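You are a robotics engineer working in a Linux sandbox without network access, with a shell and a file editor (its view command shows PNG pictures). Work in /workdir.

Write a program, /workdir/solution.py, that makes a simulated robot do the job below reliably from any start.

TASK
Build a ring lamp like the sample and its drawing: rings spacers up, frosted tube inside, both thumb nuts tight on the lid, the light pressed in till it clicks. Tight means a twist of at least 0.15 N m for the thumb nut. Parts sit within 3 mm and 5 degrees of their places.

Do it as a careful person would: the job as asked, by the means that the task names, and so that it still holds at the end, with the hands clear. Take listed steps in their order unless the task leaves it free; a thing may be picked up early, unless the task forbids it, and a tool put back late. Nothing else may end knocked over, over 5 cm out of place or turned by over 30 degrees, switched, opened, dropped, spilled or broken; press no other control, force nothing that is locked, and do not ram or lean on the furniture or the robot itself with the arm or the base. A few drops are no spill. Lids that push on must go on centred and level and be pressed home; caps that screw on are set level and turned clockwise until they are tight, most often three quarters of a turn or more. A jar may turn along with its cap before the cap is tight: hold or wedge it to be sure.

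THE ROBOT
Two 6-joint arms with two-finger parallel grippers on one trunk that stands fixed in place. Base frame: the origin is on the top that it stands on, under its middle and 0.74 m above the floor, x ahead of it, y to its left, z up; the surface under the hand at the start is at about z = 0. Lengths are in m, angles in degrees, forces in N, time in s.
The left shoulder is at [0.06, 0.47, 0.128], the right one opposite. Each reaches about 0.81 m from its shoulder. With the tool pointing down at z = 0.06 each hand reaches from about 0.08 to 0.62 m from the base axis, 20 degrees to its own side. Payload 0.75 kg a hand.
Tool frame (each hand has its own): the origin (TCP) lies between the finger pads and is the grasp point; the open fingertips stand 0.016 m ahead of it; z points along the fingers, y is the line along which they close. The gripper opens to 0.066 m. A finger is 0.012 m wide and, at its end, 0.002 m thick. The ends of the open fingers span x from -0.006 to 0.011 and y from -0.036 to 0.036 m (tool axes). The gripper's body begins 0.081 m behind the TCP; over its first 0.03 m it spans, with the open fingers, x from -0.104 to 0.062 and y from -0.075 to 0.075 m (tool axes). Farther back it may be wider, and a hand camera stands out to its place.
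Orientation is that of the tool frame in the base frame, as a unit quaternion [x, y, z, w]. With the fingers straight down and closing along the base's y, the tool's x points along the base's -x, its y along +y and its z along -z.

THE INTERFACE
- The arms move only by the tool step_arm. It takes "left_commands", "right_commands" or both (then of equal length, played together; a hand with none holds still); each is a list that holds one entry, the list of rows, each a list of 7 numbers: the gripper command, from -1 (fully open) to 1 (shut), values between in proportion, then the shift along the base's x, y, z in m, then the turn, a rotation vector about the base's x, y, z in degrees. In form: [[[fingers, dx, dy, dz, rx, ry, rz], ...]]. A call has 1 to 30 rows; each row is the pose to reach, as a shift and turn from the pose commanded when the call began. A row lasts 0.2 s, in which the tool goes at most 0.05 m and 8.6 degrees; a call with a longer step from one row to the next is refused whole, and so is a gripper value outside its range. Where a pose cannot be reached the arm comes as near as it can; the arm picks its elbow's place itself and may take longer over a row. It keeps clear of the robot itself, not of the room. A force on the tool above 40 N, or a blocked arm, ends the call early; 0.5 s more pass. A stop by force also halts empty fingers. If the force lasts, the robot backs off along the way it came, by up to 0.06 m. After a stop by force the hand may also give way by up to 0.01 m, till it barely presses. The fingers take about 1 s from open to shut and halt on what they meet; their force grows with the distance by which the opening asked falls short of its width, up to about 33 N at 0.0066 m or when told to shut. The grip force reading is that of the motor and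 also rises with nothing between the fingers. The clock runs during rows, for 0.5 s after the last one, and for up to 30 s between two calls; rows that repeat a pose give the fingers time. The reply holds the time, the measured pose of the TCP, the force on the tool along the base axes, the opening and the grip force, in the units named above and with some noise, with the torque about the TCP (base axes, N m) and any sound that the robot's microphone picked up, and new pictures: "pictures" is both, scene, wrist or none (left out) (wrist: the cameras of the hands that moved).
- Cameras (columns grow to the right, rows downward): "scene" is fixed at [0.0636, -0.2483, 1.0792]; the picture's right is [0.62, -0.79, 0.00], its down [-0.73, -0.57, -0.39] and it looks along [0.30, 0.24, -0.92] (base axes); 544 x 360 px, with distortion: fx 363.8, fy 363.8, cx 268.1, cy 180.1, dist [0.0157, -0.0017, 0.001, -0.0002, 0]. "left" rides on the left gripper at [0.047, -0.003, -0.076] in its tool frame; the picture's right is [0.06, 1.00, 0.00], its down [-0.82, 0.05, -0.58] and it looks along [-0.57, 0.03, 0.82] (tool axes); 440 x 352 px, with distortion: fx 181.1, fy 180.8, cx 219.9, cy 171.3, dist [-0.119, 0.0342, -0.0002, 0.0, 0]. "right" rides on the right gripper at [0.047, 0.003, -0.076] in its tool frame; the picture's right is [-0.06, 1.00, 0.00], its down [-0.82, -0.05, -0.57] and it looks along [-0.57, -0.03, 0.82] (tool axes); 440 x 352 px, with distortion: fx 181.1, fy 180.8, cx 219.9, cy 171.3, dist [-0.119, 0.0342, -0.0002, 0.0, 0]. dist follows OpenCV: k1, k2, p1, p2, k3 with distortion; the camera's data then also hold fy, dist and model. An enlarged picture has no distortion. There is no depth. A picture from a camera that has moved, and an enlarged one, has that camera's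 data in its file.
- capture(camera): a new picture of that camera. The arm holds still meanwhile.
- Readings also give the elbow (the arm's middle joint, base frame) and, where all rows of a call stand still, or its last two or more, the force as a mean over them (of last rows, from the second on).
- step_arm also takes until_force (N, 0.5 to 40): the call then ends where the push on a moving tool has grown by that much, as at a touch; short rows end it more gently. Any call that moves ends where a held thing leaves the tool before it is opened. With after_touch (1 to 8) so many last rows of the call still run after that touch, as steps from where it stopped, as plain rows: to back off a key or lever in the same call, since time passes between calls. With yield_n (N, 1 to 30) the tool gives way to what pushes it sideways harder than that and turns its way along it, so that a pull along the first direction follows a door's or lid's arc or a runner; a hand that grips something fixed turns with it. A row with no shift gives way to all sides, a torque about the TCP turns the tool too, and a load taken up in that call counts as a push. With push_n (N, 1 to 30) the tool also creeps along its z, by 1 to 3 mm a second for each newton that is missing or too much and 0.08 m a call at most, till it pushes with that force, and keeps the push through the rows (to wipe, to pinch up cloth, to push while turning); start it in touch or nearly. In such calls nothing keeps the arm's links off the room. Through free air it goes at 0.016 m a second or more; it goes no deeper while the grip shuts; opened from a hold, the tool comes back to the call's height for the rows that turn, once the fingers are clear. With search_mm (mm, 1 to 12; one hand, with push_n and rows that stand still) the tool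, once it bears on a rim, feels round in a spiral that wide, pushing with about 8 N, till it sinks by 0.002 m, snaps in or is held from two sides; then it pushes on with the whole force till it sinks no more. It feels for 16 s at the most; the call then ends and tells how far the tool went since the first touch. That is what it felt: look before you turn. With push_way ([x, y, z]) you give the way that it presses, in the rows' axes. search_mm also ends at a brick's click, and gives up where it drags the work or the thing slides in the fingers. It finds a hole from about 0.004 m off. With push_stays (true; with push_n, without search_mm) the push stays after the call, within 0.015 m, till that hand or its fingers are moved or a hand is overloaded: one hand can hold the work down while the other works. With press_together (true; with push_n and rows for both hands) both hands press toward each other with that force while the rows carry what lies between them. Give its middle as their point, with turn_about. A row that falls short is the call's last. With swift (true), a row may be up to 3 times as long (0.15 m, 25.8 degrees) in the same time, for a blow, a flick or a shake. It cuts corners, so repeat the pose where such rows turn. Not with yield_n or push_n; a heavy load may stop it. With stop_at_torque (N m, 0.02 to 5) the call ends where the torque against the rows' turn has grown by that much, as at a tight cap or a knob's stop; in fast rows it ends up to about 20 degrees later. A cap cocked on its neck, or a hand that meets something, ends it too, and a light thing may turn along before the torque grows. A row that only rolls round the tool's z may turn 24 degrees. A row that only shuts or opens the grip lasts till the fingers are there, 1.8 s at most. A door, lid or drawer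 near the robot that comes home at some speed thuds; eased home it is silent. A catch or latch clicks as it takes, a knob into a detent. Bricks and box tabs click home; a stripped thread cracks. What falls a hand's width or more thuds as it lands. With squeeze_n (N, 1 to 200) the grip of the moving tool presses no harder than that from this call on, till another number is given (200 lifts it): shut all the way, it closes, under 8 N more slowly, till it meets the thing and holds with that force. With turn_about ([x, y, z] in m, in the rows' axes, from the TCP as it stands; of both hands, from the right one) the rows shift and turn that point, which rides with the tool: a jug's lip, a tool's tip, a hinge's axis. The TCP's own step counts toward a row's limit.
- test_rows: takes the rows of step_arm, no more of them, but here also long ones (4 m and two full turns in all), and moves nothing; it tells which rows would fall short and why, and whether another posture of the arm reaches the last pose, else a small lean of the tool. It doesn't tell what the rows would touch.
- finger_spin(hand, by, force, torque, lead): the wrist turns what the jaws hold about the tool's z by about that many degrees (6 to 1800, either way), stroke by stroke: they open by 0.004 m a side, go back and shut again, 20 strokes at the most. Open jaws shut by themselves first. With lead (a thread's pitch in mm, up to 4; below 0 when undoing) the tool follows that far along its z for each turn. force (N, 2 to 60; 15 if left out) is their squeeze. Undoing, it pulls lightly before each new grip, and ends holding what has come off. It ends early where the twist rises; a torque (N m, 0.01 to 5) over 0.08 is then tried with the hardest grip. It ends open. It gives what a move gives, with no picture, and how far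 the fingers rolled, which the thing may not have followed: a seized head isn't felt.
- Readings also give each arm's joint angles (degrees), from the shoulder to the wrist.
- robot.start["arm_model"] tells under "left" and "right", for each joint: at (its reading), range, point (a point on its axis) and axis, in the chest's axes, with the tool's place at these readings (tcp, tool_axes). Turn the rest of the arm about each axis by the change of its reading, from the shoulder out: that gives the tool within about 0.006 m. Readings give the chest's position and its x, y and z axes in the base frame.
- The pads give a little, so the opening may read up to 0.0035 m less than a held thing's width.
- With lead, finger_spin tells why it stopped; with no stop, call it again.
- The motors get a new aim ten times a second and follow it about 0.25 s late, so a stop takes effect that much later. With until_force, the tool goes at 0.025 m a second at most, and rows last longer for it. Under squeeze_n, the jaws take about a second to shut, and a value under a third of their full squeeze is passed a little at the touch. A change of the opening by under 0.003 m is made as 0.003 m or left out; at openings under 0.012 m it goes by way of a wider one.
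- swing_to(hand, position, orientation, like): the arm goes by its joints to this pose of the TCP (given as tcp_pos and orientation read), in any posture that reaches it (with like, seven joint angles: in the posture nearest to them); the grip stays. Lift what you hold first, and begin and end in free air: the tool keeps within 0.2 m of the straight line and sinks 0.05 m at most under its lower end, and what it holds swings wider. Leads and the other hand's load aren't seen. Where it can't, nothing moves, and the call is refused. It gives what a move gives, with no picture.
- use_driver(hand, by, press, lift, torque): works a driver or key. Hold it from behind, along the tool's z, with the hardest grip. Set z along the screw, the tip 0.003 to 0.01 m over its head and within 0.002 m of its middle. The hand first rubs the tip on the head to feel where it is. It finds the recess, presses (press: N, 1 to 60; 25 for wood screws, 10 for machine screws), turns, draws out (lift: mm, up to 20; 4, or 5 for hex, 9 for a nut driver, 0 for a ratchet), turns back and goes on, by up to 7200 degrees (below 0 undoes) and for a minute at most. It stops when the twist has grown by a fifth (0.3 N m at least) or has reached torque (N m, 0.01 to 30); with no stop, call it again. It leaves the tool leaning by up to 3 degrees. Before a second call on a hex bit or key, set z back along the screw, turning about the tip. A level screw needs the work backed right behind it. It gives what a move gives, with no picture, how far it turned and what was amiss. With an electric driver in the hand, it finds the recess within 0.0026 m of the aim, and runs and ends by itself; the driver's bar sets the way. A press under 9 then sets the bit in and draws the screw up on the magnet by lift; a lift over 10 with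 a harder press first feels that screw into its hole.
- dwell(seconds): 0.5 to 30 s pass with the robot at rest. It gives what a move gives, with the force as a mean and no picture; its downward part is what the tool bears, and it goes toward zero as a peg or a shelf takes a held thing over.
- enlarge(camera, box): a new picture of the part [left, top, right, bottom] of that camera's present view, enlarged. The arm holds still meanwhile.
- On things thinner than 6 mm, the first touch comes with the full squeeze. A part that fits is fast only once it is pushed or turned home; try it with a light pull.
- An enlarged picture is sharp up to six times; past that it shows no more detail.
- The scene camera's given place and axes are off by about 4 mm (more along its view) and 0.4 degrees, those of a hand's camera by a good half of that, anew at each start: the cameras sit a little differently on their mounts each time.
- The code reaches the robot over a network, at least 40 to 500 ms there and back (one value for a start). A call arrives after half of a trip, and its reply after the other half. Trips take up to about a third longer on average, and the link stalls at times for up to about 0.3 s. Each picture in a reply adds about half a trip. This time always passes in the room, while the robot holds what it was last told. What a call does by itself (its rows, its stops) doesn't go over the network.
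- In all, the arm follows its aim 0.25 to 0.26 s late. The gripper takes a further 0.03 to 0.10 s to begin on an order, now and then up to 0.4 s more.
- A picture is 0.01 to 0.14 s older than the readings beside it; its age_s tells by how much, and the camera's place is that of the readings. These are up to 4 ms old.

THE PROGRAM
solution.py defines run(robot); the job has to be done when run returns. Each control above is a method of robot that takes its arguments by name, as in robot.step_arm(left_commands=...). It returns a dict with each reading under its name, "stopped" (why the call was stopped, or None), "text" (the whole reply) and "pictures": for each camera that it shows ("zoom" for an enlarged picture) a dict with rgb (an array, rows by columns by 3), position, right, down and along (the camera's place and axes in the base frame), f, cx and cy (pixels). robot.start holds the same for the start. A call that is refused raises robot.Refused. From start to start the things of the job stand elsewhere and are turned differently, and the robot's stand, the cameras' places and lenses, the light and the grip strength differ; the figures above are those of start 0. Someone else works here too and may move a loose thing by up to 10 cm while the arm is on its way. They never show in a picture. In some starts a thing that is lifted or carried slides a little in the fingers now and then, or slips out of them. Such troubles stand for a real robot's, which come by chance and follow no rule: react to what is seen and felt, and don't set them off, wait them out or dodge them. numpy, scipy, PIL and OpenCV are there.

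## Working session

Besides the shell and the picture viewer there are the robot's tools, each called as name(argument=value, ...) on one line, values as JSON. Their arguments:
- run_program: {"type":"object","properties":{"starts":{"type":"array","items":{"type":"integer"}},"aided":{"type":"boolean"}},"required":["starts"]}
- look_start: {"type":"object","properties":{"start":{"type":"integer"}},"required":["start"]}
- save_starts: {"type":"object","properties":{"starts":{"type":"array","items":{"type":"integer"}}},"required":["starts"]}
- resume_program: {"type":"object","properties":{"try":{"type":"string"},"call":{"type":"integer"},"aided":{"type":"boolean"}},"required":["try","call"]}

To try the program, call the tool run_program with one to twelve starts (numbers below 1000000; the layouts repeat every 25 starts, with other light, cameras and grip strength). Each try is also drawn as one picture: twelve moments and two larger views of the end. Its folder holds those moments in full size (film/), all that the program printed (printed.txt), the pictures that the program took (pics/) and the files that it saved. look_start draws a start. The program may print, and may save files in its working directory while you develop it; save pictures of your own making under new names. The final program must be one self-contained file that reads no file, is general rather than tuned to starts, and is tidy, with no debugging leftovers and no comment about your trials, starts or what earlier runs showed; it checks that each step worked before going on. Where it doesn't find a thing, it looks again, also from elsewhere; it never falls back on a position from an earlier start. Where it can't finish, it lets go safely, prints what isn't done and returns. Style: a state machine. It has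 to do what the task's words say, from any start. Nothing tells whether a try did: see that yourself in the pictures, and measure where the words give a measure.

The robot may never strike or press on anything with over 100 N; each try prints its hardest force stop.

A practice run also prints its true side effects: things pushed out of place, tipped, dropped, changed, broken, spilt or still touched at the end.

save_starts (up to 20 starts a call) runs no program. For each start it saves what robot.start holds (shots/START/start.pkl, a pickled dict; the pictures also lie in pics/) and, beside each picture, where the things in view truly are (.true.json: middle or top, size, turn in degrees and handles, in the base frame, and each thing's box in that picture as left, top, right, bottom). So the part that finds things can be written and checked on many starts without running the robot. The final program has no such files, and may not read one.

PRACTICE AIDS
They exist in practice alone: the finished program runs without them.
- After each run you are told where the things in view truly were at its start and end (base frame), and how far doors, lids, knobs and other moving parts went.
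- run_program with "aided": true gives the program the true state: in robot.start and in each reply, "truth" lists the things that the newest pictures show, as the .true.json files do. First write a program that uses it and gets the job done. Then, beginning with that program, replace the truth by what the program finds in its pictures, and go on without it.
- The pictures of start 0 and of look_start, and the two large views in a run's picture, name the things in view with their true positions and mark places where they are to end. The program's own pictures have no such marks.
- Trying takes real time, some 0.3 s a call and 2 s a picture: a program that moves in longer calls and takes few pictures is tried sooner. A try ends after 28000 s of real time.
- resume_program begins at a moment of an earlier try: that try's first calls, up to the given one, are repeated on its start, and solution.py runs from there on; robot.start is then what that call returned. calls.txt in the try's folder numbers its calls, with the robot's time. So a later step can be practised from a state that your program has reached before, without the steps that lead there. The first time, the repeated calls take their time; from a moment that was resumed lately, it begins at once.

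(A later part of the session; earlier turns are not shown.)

```bash
cd /workdir && cat src/p3_arm.py && cat src/p5_job.py
```

```text
# -------------------------------------------------------------------- motion

SAFE_HEIGHT, TURNING_X = 0.2, 0.41


class Setback(Exception):
    """A step did not go as it should."""


def eased(count):
    """Shares of a way, from rest to rest."""
    return (1 - np.cos(np.pi * np.arange(1, count + 1) / count)) / 2


class Arm:
    """Moves one arm to real poses, allowing for its errors and its sag."""

    SAG = np.array([0, 0.17, 0.17, 0.2, 0.2, 0]) * DEG

    def __init__(self, robot, hand):
        self.robot, self.hand = robot, hand
        self.side = 1 if hand == "left" else -1
        self.chain = Chain(robot.start, hand)
        self.gains = white_balance(robot.start["pictures"][hand]["rgb"])
        self.grip = -1.0
        self.read(robot.start)
        self.goal = self.q
        self.aim = self.aim_for(self.q)

    def read(self, reply):
        reading = Pose(reply[f"{self.hand}_tcp_pos"], Rotation.from_quat(reply[f"{self.hand}_orientation"]).as_matrix())
        rough = np.array(reply[f"{self.hand}_joint angles"])[JOINTS] * DEG
        self.q = self.chain.solve(reading, rough, self.chain.nominal, False)[0]
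        self.opening = reply[f"{self.hand}_gripper_width"]
        self.force = np.array(reply[f"{self.hand}_wrist_force"])
        self.reply = reply

    @property
    def tool(self):
        return self.chain.actual(self.q)

    def station(self, x, y, z, yaw=0, roll=0, pitch=0):
        """A pose of the tool on this arm's own side, with its angles in degrees."""
        turns = turn((0, pitch * DEG, 0)) @ turn((roll * self.side * DEG, 0, 0)) @ turn(yaw * self.side * DEG * UP)
        return Pose((x, y * self.side, z), turns @ DOWN)

    def joints(self, target):
        q = self.chain.joints_for(target)
        if q is None:
            raise Setback(f"a place is out of the {self.hand} arm's reach")
        return q

    def aim_for(self, q):
        """The pose to command so that the arm sags to these joint angles."""
        return self.chain.nominal(q - self.SAG * self.chain.load(q))

    def play(self, aims, **options):
        """Command these poses one after another."""
        aims = list(aims)
        while aims:
            rows, origin = [], self.aim
            while aims and len(rows) < 30 and np.linalg.norm(origin.twist_to(self.aim)[3:]) < 150 * DEG:
                step = self.aim.twist_to(aims[0])
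                excess = max(np.linalg.norm(step[:3]) / 0.048, np.linalg.norm(step[3:]) / (8.4 * DEG))
                self.aim = aims.pop(0) if excess <= 1 else self.aim.nudged(step / np.ceil(excess))
                twist = origin.twist_to(self.aim)
                rows.append([float(v) for v in (self.grip, *twist[:3], *twist[3:] / DEG)])
            chosen = {name: value for name, value in options.items() if name != "pictures" or not aims}
            self.read(self.robot.step_arm(**{f"{self.hand}_commands": [rows]}, **chosen))
            if self.reply["stopped"]:
                self.goal, self.aim = self.q, self.aim_for(self.q)
                raise Setback(f"the {self.hand} arm stopped: {self.reply['stopped']}")

    def way_to(self, target, speed, start):
        """Joint angles, one set for each row, that take the tool straight to a target."""
        first, end = self.chain.actual(start), self.joints(target)
        rows = max(np.linalg.norm(target.p - first.p) / (0.2 * speed), np.abs(end - start).max() / (5 * DEG))
        way = []
        for share in eased(int(rows) + 2) if rows > 0.02 else [1]:
            q = start + share * (end - start)
            pose = Pose(first.p + share * (target.p - first.p), self.chain.actual(q).R)
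            way.append(self.chain.solve(pose, q)[0])
        return way

    def move(self, *targets, speed=0.15, rest=1, **options):
        way = [self.goal]
        for target in targets:
            way += self.way_to(target, speed, way[-1])
        self.goal = way[-1]
        self.play([self.aim_for(q) for q in way[1:] + rest * way[-1:]], **options)

    def travel(self, *targets, **options):
        """Move high over the bench, and turn only well in front of the drawing and the sample."""
        ends = (self.chain.actual(self.goal), targets[0])
        self.move(*[Pose((TURNING_X, *end.p[1:]), end.R) for end in ends if end.p[0] > TURNING_X], *targets, **options)

    def settle(self, target, tolerance, tries=5):
        """Correct the aim until the tool stands at the target."""
        for _ in range(tries):
            miss = self.tool.twist_to(target)
            if np.hypot(*miss[:2]) < tolerance and abs(miss[2]) < tolerance:
                break
            self.play([self.aim.nudged(0.8 * miss)] * 2)

    def slide(self, shift, step=0.004, rest=1, **options):
        """Shift the present aim along a straight line."""
        count = int(np.linalg.norm(shift) / step) + 1
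        start, first, aims = self.goal, self.chain.actual(self.goal), []
        for share in np.arange(1, count + 1) / count:
            self.goal = self.chain.solve(first.shifted(share * np.array(shift)), self.goal, bounded=False)[0]
            aims.append(self.aim.nudged(self.aim_for(start).twist_to(self.aim_for(self.goal))))
        self.play(aims + rest * aims[-1:], **options)

    def swing(self, target):
        """Go to a target by an absolute command, which also tells what the arm's present aim is."""
        goal = self.joints(target)
        aim = self.aim_for(goal)
        self.read(self.robot.swing_to(
            hand=self.hand, position=aim.p.tolist(), orientation=Rotation.from_matrix(aim.R).as_quat().tolist(),
            like=np.insert(goal / DEG, 2, 0).tolist()))
        self.goal, self.aim = goal, aim

    def ask_opening(self, opening):
        """Set the opening that the fingers take with the next move."""
        self.grip = float(np.clip(1 - 2 * opening / FULL_OPENING, -1, 1))

    def set_fingers(self, opening, rows=6, **options):
        self.ask_opening(opening)
        self.play([self.aim] * rows, **options)

    def view_of(self, reply):
        picture = reply["pictures"][self.hand]
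        q = self.chain.joints_at(picture, self.q)
        view = View(picture, self.chain.actual(q) @ self.chain.lens(), self.gains)
        view.bloom, view.tool, view.q = self.chain.errors[Chain.BLOOM], self.chain.actual(q), q
        view.hide_fingers(view.tool, self.opening)
        return view

    def look(self):
        return self.view_of(self.robot.capture(camera=self.hand))

    def look_from(self, *poses):
        self.travel(*poses, rest=3, pictures="wrist")
        return self.view_of(self.reply)


# -------------------------------------------------------------------- the job

# Where the hands look from: x, y to the arm's own side, z, and yaw, roll and pitch in degrees.
STATIONS = [(0.26, 0.33, 0.22, 60, -25, -25), (0.26, 0.15, 0.22, 60, 25, -25), (0.26, 0.02, 0.25, 60, -15, 15),
            (0.32, 0.05, 0.23, 0, 0, 0), (0.20, 0.19, 0.22, 15, -25, 25), (0.28, 0.25, 0.20, -60, 25, -25),
            (0.36, 0.11, 0.25, -120, 25, -25), (0.25, 0.04, 0.25, -150, -25, -25), (0.28, 0.24, 0.20, -165, 25, -25),
            (0.38, 0.33, 0.19, -135, -15, 25), (0.30, 0.45, 0.22, -30, 10, 20), (0.38, 0.42, 0.22, 0, 0, 0)]
PARKING = (0.27, 0.40, 0.25)
LEAST_SHARE = {"nut": 0.45}


class Job:
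    """The state machine. Each state is a method that returns the next one."""

    def __init__(self, robot):
        self.robot = robot
        self.arms = [Arm(robot, hand) for hand in HANDS]
        self.loose = []
        self.lamp = None
        self.done = 0
        self.plan = None
        self.held = None

    def run(self, state=None):
        state = state or self.survey
        while state:
            enter(self, state)  # dev
            state = state()

    # What is known of the bench.

    @property
    def step(self):
        return STEPS[self.done]

    @property
    def built(self):
        return [Part("base", self.lamp)] + [Part(s.kind, self.lamp @ s.pose) for s in STEPS[:self.done]]

    def obstacles(self, but=None):
        return np.concatenate([FIXTURES] + [points_of(part) for part in self.built + self.loose if part is not but])

    def recognise(self, views, kinds, area=AREA):
        """The loose things that the pictures show, best first."""
        found = []
        for score, kind, pose in detect(views, kinds, area, 0.68):
            near = [view for view in views if unit(view.pose.p - pose.p)[2] > 0.55]
            if kind == "base":
                pose = fit_pose(near, circle(BASE_RADIUS, 72), pose, FLAT).pose
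                pose = pose @ level(0, 0, 0, rod_yaw(near, pose)) if near else pose
            elif kind in PLATE_RADIUS:
                pose = fit_pose(near, plate_outline(kind), pose, FLAT).pose
                pose = pose @ level(0, 0, 0, hole_yaw(near, pose)[0])
            fit = fit_part(near, kind, pose, FLAT_TURNING if kind == "base" or kind in PLATE_RADIUS else FLAT)
            note("seen", kind, round(score, 2), pp(fit.pose), round(fit.share, 2), fit.count)  # dev
            if fit.share > LEAST_SHARE.get(kind, 0.5):
                found.append(Part(kind, fit.pose))
        return found

    def park(self, arm):
        arm.ask_opening(FULL_OPENING)
        if apart(arm.tool.p, arm.station(*PARKING).p) > 0.02:
            arm.travel(arm.station(*PARKING), speed=0.2)
            arm.swing(arm.station(*PARKING))

    # The states.

    def survey(self):
        """Look over the bench with both hands, learn the arms' errors and find the parts."""
        sightings = []
        for arm in self.arms:
            arm.swing(arm.station(*PARKING))
        for arm in self.arms:
            for station in STATIONS:
                view = arm.look_from(arm.station(*station))
                sightings.append(Sighting(arm.chain, view.q, view, {}))
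            self.park(arm)
        share = calibrate([arm.chain for arm in self.arms], sightings)
        note("calibration", share)  # dev
        found = self.recognise([s.view for s in sightings], PATTERNS)
        self.lamp = next(part.pose for part in found if part.kind == "base")
        if self.lamp.R[1, 0] < 0:
            self.lamp = self.lamp @ level(0, 0, 0, np.pi)
        self.loose = [part for part in found if part.kind != "base"]
        return self.choose

    def choose(self):
        """Choose the next part, the arm and the grasp."""
        if self.done == len(STEPS):
            return self.finish
        kind, plans = self.step.kind, []
        lamp = np.concatenate([points_of(part) for part in self.built])
        for part, arm in itertools.product([part for part in self.loose if part.kind == kind], self.arms):
            obstacles = self.obstacles(but=part)
            for grasp in grasps_for(kind):
                if any(plan.cost < grasp.cost for plan in plans):
                    break
                target = route_to_lamp(arm, self.step, self.lamp, grasp, lamp)
                if target.way:
                    source = route_from_bench(arm, kind, turns_of(kind, part.pose), grasp, obstacles)
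                    plans += [Plan(arm, part, grasp, source, target)] if source.way else []
        self.plan = min(plans, key=lambda plan: plan.cost)
        note("plan", self.plan.arm.hand, kind, pp(self.plan.grasp.tool), np.array([self.plan.grasp.cost, self.plan.source.cost, self.plan.target.cost]))  # dev
        for arm in self.arms:
            if arm is not self.plan.arm:
                self.park(arm)
        return self.inspect

    def look_at_lamp(self, arm):
        """Two pictures of the lamp's top from different sides."""
        top = [part for part in self.built if part.kind in PLATE_RADIUS or part.kind == "base"][-1].pose.p
        bearing = np.arctan2(*(arm.chain.shoulder - top)[1::-1])
        arm.ask_opening(FULL_OPENING)
        views = []
        for side in (-1, 1):
            poses = [viewpoint(arm, top, bearing + side * arm.side * swing * DEG, tip * DEG, distance)
                     for swing in (40, 25, 10) for tip in (30, 40, 50) for distance in (0.17, 0.2, 0.23, 0.27, 0.3)]
            views.append(arm.look_from(next(
                pose for pose in poses if pose.p[2] > SAFE_HEIGHT + 0.005 and strain(arm, [pose]) < np.inf)))
        return views

    def inspect(self):
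        """Measure where the lamp stands now."""
        arm = self.plan.arm
        views = self.look_at_lamp(arm)
        plate = [Part("base", Pose())] + [s for s in STEPS[:self.done] if s.kind in PLATE_RADIUS]
        fit = fit_pose(views, lambda camera: stack_outline(camera, plate[-1]), self.lamp, FLAT_TURNING)
        note("lamp", self.lamp.twist_to(fit.pose) * U, round(fit.share, 2), fit.count)  # dev
        for i, v in enumerate(views): overlay(f"lamp{self.done}_{i}", v, [(lambda camera: stack_outline(camera, plate[-1]), fit.pose)])  # dev
        if len(plate) > 1:  # dev
            f = fit_pose(views, plate_outline(plate[-1].kind), fit.pose @ plate[-1].pose, FREE); note("top", (fit.pose @ plate[-1].pose).twist_to(f.pose) * U, round(f.share, 2), f.count)  # dev
        self.lamp = fit.pose
        return self.pick

    def pick(self):
        """Look at the part from close by, take it and lift it."""
        arm, part, grasp, source = self.plan.arm, self.plan.part, self.plan.grasp, self.plan.source
        arm.ask_opening(grasp.opening)
        view = arm.look_from(*source.way[::-1], (source.pose @ grasp.tool).shifted(HOVER * UP))
        turning = 0.1 if part.kind in PLATE_RADIUS else 1e-6
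        fit = fit_part([view], part.kind, source.pose, [0.02, 0.02, 0.002, 0.01, 0.01, turning])
        note("before", source.pose.twist_to(fit.pose) * U, round(fit.share, 2), fit.count)  # dev
        overlay(f"look{self.done}", view, [(outline_of(part.kind)[0], fit.pose)])  # dev
        if fit.share < LEAST_SHARE.get(part.kind, 0.5):
            raise Setback(f"the {part.kind} is not where it was")
        target = fit.pose @ grasp.tool
        arm.move(target.shifted(0.02 * UP))
        arm.settle(target.shifted(0.02 * UP), 0.002, 3)
        arm.slide((target.p[2] + 0.003 - arm.tool.p[2]) * UP)
        arm.settle(target, 0.0015, 3)
        note("at grasp", target.twist_to(arm.tool) * U)  # dev
        arm.set_fingers(0, squeeze_n=25 if part.kind == "tube" else 200)
        note("opening", arm.opening, grasp.width, target.twist_to(arm.tool) * U)  # dev
        if abs(arm.opening - grasp.width) > 0.005:
            raise Setback(f"the fingers did not close on the {part.kind}")
        self.held = arm.tool.inverse() @ fit.pose
        self.held.p[1] = grasp.tool.inverse().p[1]
        self.loose.remove(part)
        arm.slide(0.02 * UP)
        arm.move(*source.way)
        return self.bring

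    def measure(self, view):
        """See how the part lies in the fingers."""
        kind = self.plan.part.kind
        fit = fit_held(view, kind, view.tool @ self.held)
        note("in hand", (view.tool @ self.held).twist_to(fit.pose) * U, round(fit.share, 2), fit.count)  # dev
        overlay(f"held{self.done}", view, [(outline_of(kind)[0], fit.pose)] + [(circle(TUBE_BORE, 24, -TUBE_LENGTH * UP), fit.pose)] * (kind == "tube"))  # dev
        if fit.share < 0.4:
            raise Setback(f"the {kind} is not seen in the fingers")
        self.held = view.tool.inverse() @ fit.pose

    def bring(self):
        """Carry the part over its place and measure it in the hand, the tube against the bare mat."""
        arm, over = self.plan.arm, self.plan.target.way[-1]
        if self.step.kind == "tube":
            self.measure(arm.look_from(over.shifted(0.11 * unit((arm.chain.shoulder - over.p) * (1, 1, 0)))))
            arm.move(over)
        else:
            self.measure(arm.look_from(over))
        return {"nut": self.screw, "light": self.press}.get(self.step.kind, self.insert)

    def mouth(self):
        """Where the present part meets the lamp, turned as planned."""
        return min(turns_of(self.step.kind, self.lamp @ mouth_of(self.step)),
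                   key=lambda pose: np.linalg.norm(pose.twist_to(self.plan.target.pose)))

    def stroke(self, mouth, end, lift=0.0):
        """Lower the held part to this height over its mouth, after lifting it if asked. Returns how it then lies."""
        arm = self.plan.arm
        target = mouth @ self.held.inverse()
        start = arm.chain.actual(arm.goal).p[2] - target.p[2] + lift
        aims = [arm.aim.shifted(lift * UP)] * 2 if lift else []
        for height in np.linspace(start, end, int(abs(start - end) / 0.003) + 2)[0 if lift else 1:]:
            arm.goal = arm.chain.solve(target.shifted(height * UP), arm.goal, bounded=False)[0]
            aims.append(arm.aim_for(arm.goal).nudged(self.bias))
        arm.play(aims + aims[-1:])
        miss = mouth.twist_to(arm.tool @ self.held)
        note("stroke", round(end * 1e3, 1), round(lift * 1e3), miss * U, self.bias * U, arm.force)  # dev
        return miss

    def take_aim(self, mouth):
        """Learn in free air by how much the arm misses when it comes down."""
        self.bias = np.zeros(6)
        for gain, lift in ((0.9, 0), (0.6, 0.014)):
            self.bias -= gain * (self.stroke(mouth, 0.009, lift) - (0, 0, 0.009, 0, 0, 0))

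    def insert(self):
        """Work a ring, the tube or the lid in by light strokes, lower it as far as the hand can follow and let go."""
        arm, kind, mouth = self.plan.arm, self.step.kind, self.mouth()
        opening = self.plan.grasp.width + 0.012
        hand, lamp = Shape.of_hand(opening), np.concatenate([points_of(part) for part in self.built])
        floor = self.step.pose.p[2] - mouth_of(self.step).p[2]
        while hand.clearance([mouth.shifted(floor * UP) @ self.held.inverse()], lamp) < 0.003:
            floor += 0.001
        self.take_aim(mouth)
        deepest, lift, balks, guess = 0.0, 0.0, 0, mouth
        while deepest > floor + 0.003:
            stride = 0.008 if deepest == 0 else 0.012 if kind == "tube" else 0.02
            miss = self.stroke(guess, max(deepest - stride, floor - 0.001), lift)
            if kind == "tube" or miss[2] > -0.003:
                self.bias -= 0.6 * miss * (1, 1, 0, 1, 1, 1)
            if miss[2] < deepest - 0.003:
                deepest, lift = miss[2], 0.0
                continue
            if deepest < 0 and deepest < floor + 0.007:
                break
            balks, lift = balks + 1, 0.02
            if balks > 24:
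                raise Setback(f"the {kind} does not go in")
            if deepest == 0:
                self.bias[2] -= max(miss[2] - 0.0005, 0)
            if balks % 3 == 0:
                arm.slide(lift * UP, rest=2, pictures="wrist")
                self.measure(arm.view_of(arm.reply))
                lift = 0.0
            guess = mouth.nudged(search_offset(balks))
        self.measure(arm.look())  # dev
        arm.set_fingers(opening)
        self.held = None
        arm.slide((SAFE_HEIGHT - arm.tool.p[2]) * UP, step=0.015)
        self.done += 1
        return self.choose if self.done < 10 else self.finish

    screw = press = None

    def finish(self):
        for arm in self.arms:
            self.park(arm)


def search_offset(count):
    """A small shift and turn, wider the more tries have failed."""
    size = np.clip((count - 2) / 10, 0, 1)
    return size * np.r_[0.0012 * heading(2.4 * count), 0, 0, 1.0 * DEG * np.sin(1.7 * count)]


def stack_outline(camera, plate):
    """The lamp's uppermost plate, and the rods that stand out of it."""
    if plate.kind == "base":
        return base_outline(camera)
    face = plate_outline(plate.kind)
    face[0] += plate.pose.p
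    return joined(face, rod_outline(camera, plate.pose.p[2], bore_of(plate.kind), PLATE_RADIUS[plate.kind]))
```

```bash
cd /workdir && cat src/p4_plan.py && cat dev/x2.py dev/r.py dev/wrap.py mk.sh
```

```text
# ------------------------------------------------------------ parts and places

@dataclass(eq=False)
class Part:
    """A thing of some kind, and the pose of its top."""
    kind: str
    pose: Pose


def outline_of(kind):
    """A kind's outline, and the layer of the picture in which it shows."""
    if kind in PLATE_RADIUS:
        return plate_outline(kind, holes=True), "glow"
    return {"base": (base_outline, "glow"), "tube": (tube_outline, "blue"),
            "nut": (nut_outline, "glow"), "light": (light_outline, "dark")}[kind]


def fit_part(views, kind, pose, spread, reach=0.004):
    outline, layer = outline_of(kind)
    return fit_pose(views, outline, pose, spread, layer, reach)


def fit_held(view, kind, pose, reach=0.004):
    """The pose of a part in the fingers. The tube's lean is told by its far end, seen through it."""
    if kind != "tube":
        turning = 0.1 if kind in PLATE_RADIUS else 1e-6
        return fit_part([view], kind, pose, [0.01, 0.01, 0.005, 0.1, 0.1, turning], reach)
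    top = fit_part([view], kind, pose, [0.01, 0.01, 0.005, 1e-6, 1e-6, 1e-6], reach)
    foot = fit_pose([view], circle(TUBE_BORE, 48, hole=True), top.pose @ level(0, 0, -TUBE_LENGTH), FLAT, "dark", 3 * reach)
    axes = turn(cross(top.pose.R[:, 2], unit(top.pose.p - foot.pose.p))) @ top.pose.R
    note("foot", round(foot.share, 2))  # dev
    return Fit(Pose(top.pose.p, axes), top.share, top.count) if foot.share > 0.85 else top


# The lamp's parts in their order, in the axes of the base's top. The rods lie on its x axis.
ROD_LENGTH = ROD_TOP - BASE_TOP
LID_TOP = len(RING_ORDER) * RING_PITCH + PLATE_THICKNESS
STEPS = [*(Part(kind, level(0, 0, i * RING_PITCH + PLATE_THICKNESS)) for i, kind in enumerate(RING_ORDER)),
         Part("tube", level(0, 0, TUBE_LENGTH)),
         Part("lid", level(0, 0, LID_TOP)),
         *(Part("nut", level(side * ROD_OFFSET, 0, LID_TOP + NUT_HEIGHT)) for side in (1, -1)),
         Part("light", level(0, 0, LID_TOP + LIGHT_HEAD))]


def mouth_of(step):
    """The pose in which a part just touches what it goes onto or into."""
    floor = {"tube": LID_TOP - RING_PITCH, "light": LID_TOP}.get(step.kind, ROD_LENGTH)
    return level(*step.pose.p[:2], floor + HEIGHT[step.kind])


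def drum_points(radius, height, step=0.004):
    """Points on the top and the side of a cylinder whose top lies at the origin."""
    rings = [(r, 0) for r in np.arange(step / 2, radius, step)] + [(radius, z) for z in np.arange(0, height, step)]
    return np.concatenate([circle(r, int(2 * np.pi * r / step) + 3, -z * UP)[0] for r, z in rings])


def points_of(part):
    points = drum_points(RADIUS[part.kind], HEIGHT[part.kind])
    if part.kind == "base":
        rod = drum_points(ROD_RADIUS, ROD_LENGTH)
        points = np.concatenate([points] + [rod + (side * ROD_OFFSET, 0, ROD_LENGTH) for side in (-1, 1)])
    return part.pose.place(points)


def fixture_points():
    """The front of the drawing, its stand and the sample, and the robot's own posts."""
    y, z = np.mgrid[-0.25:0.42:0.008, 0:0.4:0.008].reshape(2, -1)
    card = y > -0.03
    front = np.c_[np.where(card, 0.543 + 0.45 * np.maximum(z - 0.09, 0), 0.555), y, z]
    feet = (np.abs(y - 0.04) < 0.02) | (np.abs(y - 0.35) < 0.02)
    posts = [drum_points(radius, height, 0.008) + (x, y, height) for x, y, radius, height in (
        (0, 0, 0.06, 0.4), (0.06, 0.47, 0.06, 0.17), (0.06, -0.47, 0.06, 0.17),
        (0.06, 0.47, 0.1, 0.02), (0.06, -0.47, 0.1, 0.02))]
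    return np.concatenate([front[np.where(card, feet | (z > 0.075), z < 0.24)], *posts])


FIXTURES = fixture_points()


# ------------------------------------------------------------------- planning

HOVER = 0.04


def block(x, y, z):
    return loft((z[0], x, y), (z[1], x, y))


HAND_BODY = [block((-0.023, 0.023), (-0.078, 0.078), (-0.073, -0.1)),
             block((0.02, 0.065), (-0.012, 0.012), (-0.072, -0.095)),
             block((-0.116, 0), (-0.028, 0.028), (-0.096, -0.142)),
             block((-0.042, 0.042), (-0.042, 0.042), (-0.1, -0.23))]


class Shape:
    """Convex bodies that move with the tool."""

    def __init__(self, bodies):
        self.faces = [np.unique(ConvexHull(body).equations.round(6), axis=0) for body in bodies]
        corners = np.concatenate(bodies)
        self.low, self.high = corners.min(0) - 0.02, corners.max(0) + 0.02

    @classmethod
    def of_hand(cls, opening):
        return cls(HAND_BODY + [(part + (0, opening / 2, 0)) * (1, side, 1)
                                for part in FINGER_PARTS for side in (-1, 1)])

    @classmethod
    def of_part(cls, kind, held):
        rim = circle(RADIUS[kind], 16)[0]
        return cls([held.place(np.concatenate([rim, rim - HEIGHT[kind] * UP]))])

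    def clearance(self, way, points):
        """How near the bodies come to the points on a way of straight lines (0.02 m at most)."""
        least = 0.02
        for start, end in zip(way, way[1:] or way):
            for place in np.linspace(start.p, end.p, int(np.linalg.norm(end.p - start.p) / 0.015) + 2):
                local = (points - place) @ start.R
                local = local[((local > self.low) & (local < self.high)).all(1)]
                for faces in self.faces if len(local) else []:
                    least = min(least, (local @ faces[:, :3].T + faces[:, 3]).max(1).min())
                if least < 0:
                    return least
        return least


@dataclass
class Grasp:
    """The tool's pose in a part's axes, the width that it grips, and how little it is liked."""
    tool: Pose
    width: float
    cost: float

    @property
    def opening(self):
        return min(self.width + 0.018, FULL_OPENING)


def leaning(lean):
    """The tool's axes, closing along x and leaning about it, and how far its tips then reach below the TCP."""
    return turn((lean, 0, 0)) @ turn(np.pi / 2 * UP) @ DOWN, FINGERTIP * np.cos(lean) + 0.006 * abs(np.sin(lean))


def grasps_for(kind):
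    """Plates are taken by their wall, best astride a rod hole; the other parts from outside."""
    grasps = []
    if kind in PLATE_RADIUS:
        inner, outer = bore_of(kind), PLATE_RADIUS[kind]
        for angle, flip, lean in itertools.product(range(-75, 91, 15), (0, np.pi), range(-40, 41, 10)):
            axes, tips = leaning(lean * DEG)
            tool = Pose((0, -(FINGERTIP - 0.004) * axes[1, 2], tips - PLATE_THICKNESS + 0.001), axes)
            tool = level(0, 0, 0, angle * DEG) @ level((inner + outer) / 2, 0, 0, flip) @ tool
            grasps.append(Grasp(tool, outer - inner, abs(angle) / 60 + (lean / 20) ** 2))
    else:
        depth, liked = {"tube": (0.018, -30), "nut": (0.0135, 0), "light": (0.017, 0)}[kind]
        for lean in range(-45, 46, 5):
            axes, tips = leaning(lean * DEG)
            tool = Pose((0, -(FINGERTIP - 0.008) * axes[1, 2], tips - depth), axes)
            grasps.append(Grasp(tool, 2 * RADIUS[kind], ((lean - liked) / 15) ** 2))
    return sorted(grasps, key=lambda grasp: grasp.cost)


def turns_of(kind, pose):
    """The poses of a part that look alike."""
    return [pose @ level(0, 0, 0, angle * DEG) for angle in range(0, 360, 180 if kind in PLATE_RADIUS else 15)]


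def raised(pose, height):
    return Pose((*pose.p[:2], max(height, pose.p[2])), pose.R)


def strain(arm, poses):
    """How awkward the arm stands in these poses; infinite where it can't."""
    worst = 0.0
    for pose in poses:
        q = arm.chain.joints_for(pose)
        if q is None:
            return np.inf
        worst = max(worst, (max(50 * DEG - q[2], 0) / (25 * DEG)) ** 2 + 0.3 * (q[5] / np.pi) ** 2 + (q[3] / 2) ** 2)
    return worst


def crowding(gap):
    return np.inf if gap < 0.002 else 2 * (max(0.012 - gap, 0) / 0.01) ** 2


@dataclass
class Route:
    """Where a part lies or goes, the tool's way from there up to a safe height, and its cost."""
    pose: Pose
    way: list
    cost: float


def route_from_bench(arm, kind, poses, grasp, obstacles):
    """The best way to take a part off the bench with this grasp, or to set it down there."""
    hand, load = Shape.of_hand(grasp.opening), Shape.of_part(kind, grasp.tool.inverse())
    obstacles = obstacles[np.linalg.norm(obstacles - poses[0].p, axis=1) < 0.4]
    best = Route(poses[0], [], np.inf)
    for pose in poses:
        tool = pose @ grasp.tool
        above = tool.shifted(HOVER * UP)
        if tool.place(np.concatenate(HAND_BODY))[:, 2].min() < 0.012 or strain(arm, [above]) >= best.cost:
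            continue
        near = crowding(hand.clearance([tool, above], obstacles))
        for pull in (0, 0.025, 0.05, 0.1) if near < best.cost else ():
            back = above.shifted(pull * unit((arm.chain.shoulder - tool.p) * (1, 0.5, 0)))
            way = [back, raised(back, SAFE_HEIGHT + max(tool.p[2] - 0.02, 0))]
            cost = near + 4 * pull + strain(arm, [tool, *way])
            if (cost < best.cost and load.clearance(way, obstacles) > 0.006
                    and hand.clearance([above, *way], obstacles) > 0.006):
                best = Route(pose, way, cost)
    return best


def route_to_lamp(arm, step, lamp, grasp, obstacles):
    """The best way to bring a part to its place in the lamp with this grasp."""
    hand, best = Shape.of_hand(grasp.width + 0.012), Route(lamp, [], np.inf)
    depth = min(mouth_of(step).p[2] - step.pose.p[2] - 0.008, 0.08 if step.kind == "tube" else 0.02)
    for mouth in turns_of(step.kind, lamp @ mouth_of(step)):
        tool = mouth @ grasp.tool
        way = [tool.shifted(0.025 * UP)]
        cost = strain(arm, way)
        if cost < best.cost:
            cost += crowding(hand.clearance([tool.shifted(-depth * UP), tool], obstacles))
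        if cost < best.cost:
            best = Route(mouth, way, cost)
    return best


@dataclass
class Plan:
    arm: Arm
    part: Part
    grasp: Grasp
    source: Route
    target: Route

    @property
    def cost(self):
        return self.grasp.cost + self.source.cost + self.target.cost


def viewpoint(arm, point, azimuth, tip, distance):
    """The tool's pose that shows a point clear of the fingers, seen from this bearing and this far off the vertical."""
    axes = turn(azimuth * UP) @ turn((0, tip - 22 * DEG, 0)) @ turn(np.pi * UP) @ DOWN
    camera = point + distance * (np.sin(tip) * heading(azimuth) + np.cos(tip) * UP)
    return Pose(camera - axes @ arm.chain.mount.p, axes)


def _mod():
    import sys,types; m=types.ModuleType('<run_path>'); m.__dict__.update(globals()); sys.modules['<run_path>']=m
U=np.repeat([1e3,1/DEG],3)
def note(*a): print('   ',*a,file=open('notes.txt','a'))
def pp(p): return f'{p.p*1e3} {turn_vector(p.R)/DEG}'
def overlay(name,view,items,k=2):
    im=cv2.resize(np.clip(view.rgb,0,255).astype(np.uint8)[...,::-1],None,fx=k,fy=k,interpolation=cv2.INTER_CUBIC).copy()
    im[cv2.resize(view.clear,None,fx=k,fy=k)<0.5,0]=110
    for o,p in items:
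        o=o(p.inverse().place(view.pose.p)) if callable(o) else o
        for u in view.project(p.place(o[0])): cv2.circle(im,tuple(np.clip((u+0.5)*k*16-8,-1e6,1e6).astype(int).tolist()),12,(0,0,255),-1,cv2.LINE_AA,4)
    cv2.imwrite(f'o{CUR[0].n:04d}_{name}.jpg',im,[cv2.IMWRITE_JPEG_QUALITY,85])
CUR=[None]
def enter(job,state):
    r=job.robot; print(f'[{r.n}] t={r.last["time"]:.0f} step {job.done} {state.__name__}',file=open('notes.txt','a'))
    if state.__name__ in('choose','bring','finish'):
        _mod(); rep=[a.reply for a in job.arms]
        job.robot=None
        for a in job.arms: a.robot=None; a.reply=None
        pickle.dump((job,state.__name__,r.n),open(f'ck_{r.n:04d}.pkl','wb'))
        job.robot=r
        for a,x in zip(job.arms,rep): a.robot=r; a.reply=x
def VARIANT(job): return job.done//2%2
RESUME=None
def run(robot):
    import traceback
    r=Logged(robot); CUR[0]=r
    try:
        if RESUME:
            _mod(); job,name,r.n=pickle.load(open(f'/workdir/runs/{RESUME[0]}/ck_{RESUME[1]:04d}.pkl','rb')); job.robot=r
            for a in job.arms: a.robot=r; a.read(robot.start)
            job.run(getattr(job,RESUME[2] if len(RESUME)>2 else name))
        else: Job(r).run()
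    except Exception: print(traceback.format_exc()[-1500:])
    finally: r.save(); print('cpu',round(_time.process_time()))
RESUME=('016_start8',208,'choose')
# ------------------------------------------------------------------ dev wrapper
import pickle, os, time as _time
np.set_printoptions(linewidth=200, suppress=True, precision=2)
class Logged:
    def __init__(s, robot, start=None):
        s._r=robot; s.start=start or robot.start; s.Refused=robot.Refused; s.log=[('start',{},s.start)]; s.n=0; s.last=robot.start
    def __getattr__(s,name):
        if name.startswith('_'): raise AttributeError(name)
        f=getattr(s._r,name)
        def g(**kw):
            s.n+=1; r=f(**kw); s.log.append((name,kw,r))
            if 'time' in r: s.last=r
            if r.get('stopped'): print(f'  [{s.n}] STOPPED',name,r['stopped'])
            return r
        return g
    def save(s): pickle.dump(s.log,open('log.pkl','wb'))
def Rx(d): return turn([d*DEG,0,0])
def Ry(d): return turn([0,d*DEG,0])
def Rz(d): return turn([0,0,d*DEG])
#!/bin/bash
# usage: mk.sh exp.py...  -> solution.py with dev wrapper
cd /workdir; cat src/p*.py dev/wrap.py "$@" > solution.py; python -m py_compile solution.py
```

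```bash
cd /workdir && ls runs runs/020* && cat runs/020_start8/notes.txt | head -80 && cat runs/020_start8/printed.txt | tail -30
```

```text
runs:
002_start1
004_start2
005_start16
005_start2
005_start8
006_start8
007_start8
008_start8
009_start2
009_start8
010_start8
011_start16
011_start2
011_start8
012_start2
012_start8
013_start8
014_start8
015_start8
016_start1
016_start16
016_start2
016_start8
017_start8
018_start8
019_start8
020_start8

runs/020_start8:
calls.txt
ck_0208.pkl
ck_0221.pkl
film
film.png
log.pkl
notes.txt
o0212_lamp8_0.jpg
o0212_lamp8_1.jpg
o0214_look8.jpg
o0223_held8.jpg
o0236_held8.jpg
o0240_held8.jpg
o0244_held8.jpg
o0248_held8.jpg
o0252_held8.jpg
o0256_held8.jpg
o0260_held8.jpg
o0264_held8.jpg
pics
printed.txt
solution.py
[208] t=604 step 8 choose
    plan right tube [ 0.    4.   -1.14] [ 110.4  -110.4    29.58] [0.   0.07 0.62]
[210] t=612 step 8 inspect
    lamp [ 0.63  0.65  0.    0.   -0.    0.88] 0.75 216
    top [-0.14 -0.09  0.37 -0.11 -0.03 -0.  ] 0.74 177
[212] t=623 step 8 pick
    before [ 0.05  0.13  1.33 -0.01 -0.    0.  ] 1.0 96
    at grasp [ 0.08  0.38  1.11  0.22 -0.21  0.21]
    opening 0.0467 0.0478 [-0.63  0.18 -0.49  0.13  0.12  0.04]
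[221] t=642 step 8 bring
    foot 0.88
    in hand [-0.59 -0.    0.25  0.04  0.36 -0.  ] 0.89 59
[224] t=656 step 8 insert
    stroke 9.0 0 [ 3.5  -0.94  3.34 -0.44  0.12 -0.45] [0. 0. 0. 0. 0. 0.] [ 8.1 12.2  4. ]
    stroke 9.0 14 [ 0.2   0.81 11.22  0.12 -0.04  0.11] [-3.15  0.85  5.1   0.4  -0.11  0.41] [ 7.5 11.1  5.1]
    stroke -8.0 0 [-0.31  0.74 -9.83 -0.19  0.15  0.21] [-3.27  0.36  3.76  0.33 -0.09  0.34] [ 7.6 11.4  3.7]
    stroke -21.8 0 [ -0.18   1.05 -24.45  -0.21   0.13   0.28] [-3.08 -0.08  3.76  0.44 -0.17  0.21] [ 7.1 11.3  1.3]
    stroke -36.4 0 [ -0.92  -0.1  -37.63   0.22   0.03  -0.03] [-2.98 -0.71  3.76  0.57 -0.25  0.05] [7.2 9.1 1.9]
    stroke -49.6 0 [ -0.56  -0.49 -49.74   0.2   -0.08  -0.24] [-2.43 -0.65  3.76  0.44 -0.27  0.06] [6.6 9.  2.1]
    stroke -61.7 0 [ -1.1   -0.39 -55.64   0.25  -0.21  -0.11] [-2.09 -0.36  3.76  0.32 -0.22  0.2 ] [3.7 5.9 2.3]
    stroke -67.6 0 [ -0.82  -0.1  -59.62   0.47  -0.38   0.02] [-1.43 -0.12  3.76  0.16 -0.09  0.27] [3.  4.7 2.3]
    stroke -71.6 0 [ -0.72   0.01 -60.32   0.4   -0.29   0.04] [-0.94 -0.06  3.76 -0.12  0.13  0.25] [-1.5 -3.  -0.3]
    stroke -71.6 20 [ -0.1    1.27 -54.97   0.91  -0.37   0.03] [-0.51 -0.06  3.76 -0.36  0.31  0.23] [-2.2 -3.1  4. ]
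    stroke -71.6 20 [ -0.79   0.44 -55.25   0.04   0.17   0.17] [-0.45 -0.82  3.76 -0.9   0.53  0.21] [1.8 2.  4.7]
    foot 0.17
    in hand [-0.04 -0.19  0.04  0.   -0.   -0.  ] 0.86 57
    stroke -71.6 0 [  0.31   1.12 -55.06   0.55  -0.01  -0.04] [ 0.03 -1.09  3.76 -0.93  0.42  0.11] [3.3 5.8 8.5]
    stroke -71.6 20 [  0.31   0.08 -55.21   0.11  -0.01  -0.23] [-0.16 -1.76  3.76 -1.26  0.43  0.13] [2.  3.1 5.9]
    stroke -71.6 20 [ -0.36   1.66 -55.4   -0.01  -0.04   0.14] [-0.35 -1.81  3.76 -1.32  0.43  0.27] [3.9 5.3 8.6]
    foot 0.42
    in hand [ 0.04  0.07  0.34  0.   -0.    0.  ] 0.92 60
    stroke -71.6 0 [ -0.17  -0.14 -55.08  -0.16  -0.06   0.21] [-0.13 -2.81  3.76 -1.32  0.46  0.19] [3.9 6.3 7.5]
    stroke -71.6 20 [  0.28   0.92 -55.04   0.3   -0.28   0.12] [-0.03 -2.72  3.76 -1.22  0.5   0.06] [3.9 6.9 7.7]
    stroke -71.6 20 [ -1.4   -0.1  -55.08  -0.23   0.17   0.16] [-0.19 -3.27  3.76 -1.4   0.66 -0.01] [2.1 3.3 6.2]
    foot 0.29
    in hand [ 0.01  0.25  0.03  0.   -0.   -0.  ] 0.89 58
    stroke -71.6 0 [  0.5    0.05 -55.04  -0.02   0.13  -0.22] [ 0.65 -3.21  3.76 -1.26  0.56 -0.11] [2.6 5.9 8. ]
    stroke -71.6 20 [ -0.36   0.7  -55.02   0.26  -0.22   0.07] [ 0.35 -3.24  3.76 -1.25  0.49  0.03] [4.2 6.5 8.8]
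    stroke -71.6 20 [ -1.1   -1.85 -55.17  -0.31   0.01  -0.09] [ 0.57 -3.66  3.76 -1.41  0.62 -0.02] [1.6 3.6 7.4]
    foot 0.4
    in hand [-0.02  0.1  -0.07  0.   -0.    0.  ] 0.92 60
    stroke -71.6 0 [ -0.05   0.58 -55.31  -0.12  -0.19   0.25] [ 1.23 -2.55  3.76 -1.22  0.62  0.04] [3.1 6.6 8.2]
    stroke -71.6 20 [ -0.24   0.81 -54.98   0.23   0.25  -0.11] [ 1.26 -2.9   3.76 -1.15  0.73 -0.11] [2.7 6.1 8.3]
    stroke -71.6 20 [  1.76  -0.44 -55.1    0.15   0.09  -0.15] [ 1.4  -3.38  3.76 -1.29  0.58 -0.04] [ 3.1  5.4 10.2]
    foot 0.35
    in hand [-0.01  0.13  0.31  0.   -0.   -0.  ] 0.98 63
    stroke -71.6 0 [  0.01   0.67 -55.18   0.16   0.04   0.21] [ 0.35 -3.12  3.76 -1.38  0.53  0.05] [3.1 6.4 8.2]
    stroke -71.6 20 [ -0.98  -0.96 -55.11  -0.24   0.12  -0.05] [ 0.34 -3.52  3.76 -1.48  0.5  -0.08] [1.5 3.6 6. ]
    stroke -71.6 20 [  0.89  -0.08 -55.39   0.08  -0.26   0.13] [ 0.93 -2.94  3.76 -1.34  0.43 -0.05] [3.5 6.5 9.3]
    foot 0.4
    in hand [-0.01  0.08  0.16  0.   -0.    0.  ] 0.88 56
    stroke -71.6 0 [ -0.94   0.59 -54.93   0.09  -0.17  -0.04] [ 0.39 -2.89  3.76 -1.39  0.58 -0.12] [2.4 6.7 7.6]
    stroke -71.6 20 [ -0.93  -1.18 -55.08  -0.59   0.     0.1 ] [ 0.96 -3.25  3.76 -1.44  0.69 -0.1 ] [0.5 1.8 5.2]
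    stroke -71.6 20 [  0.92   0.45 -55.09   0.41  -0.06  -0.07] [ 1.52 -2.54  3.76 -1.09  0.68 -0.16] [3.8 6.9 7.7]
    foot 0.48
    in hand [ 0.01  0.08  0.11  0.   -0.   -0.  ] 0.94 60
    stroke -71.6 0 [ -1.17   0.09 -55.03  -0.12   0.08   0.29] [ 0.97 -2.81  3.76 -1.33  0.72 -0.12] [0.4 1.2 7. ]
    stroke -71.6 20 [  0.18  -1.08 -59.89  -0.67   0.37  -0.1 ] [ 1.67 -2.86  3.76 -1.26  0.67 -0.29] [2.3 3.5 2.7]
    stroke -71.6 20 [ -0.04   1.82 -55.29   0.18   0.07   0.08] [ 1.56 -2.22  3.76 -0.86  0.45 -0.23] [3.6 6.1 8.1]
    foot 0.4
    in hand [ 0.02  0.1   0.29  0.   -0.   -0.  ] 0.94 60
    stroke -71.6 0 [ -0.08   0.47 -54.79   0.35   0.03  -0.15] [ 1.58 -3.31  3.76 -0.97  0.41 -0.28] [2.5 5.3 7.6]
Traceback (most recent call last):
  File "solution.py", line 1380, in run
    job.run(getattr(job,RESUME[2] if len(RESUME)>2 else name))
    ~~~~~~~^^^^^^^^^^^^^^^^^^^^^^^^^^^^^^^^^^^^^^^^^^^^^^^^^^^
  File "solution.py", line 1091, in run
    state = state()
  File "solution.py", line 1293, in insert
    raise Setback(f"the {kind} does not go in")
<run_path>.Setback: the tube does not go in

cpu 5
```

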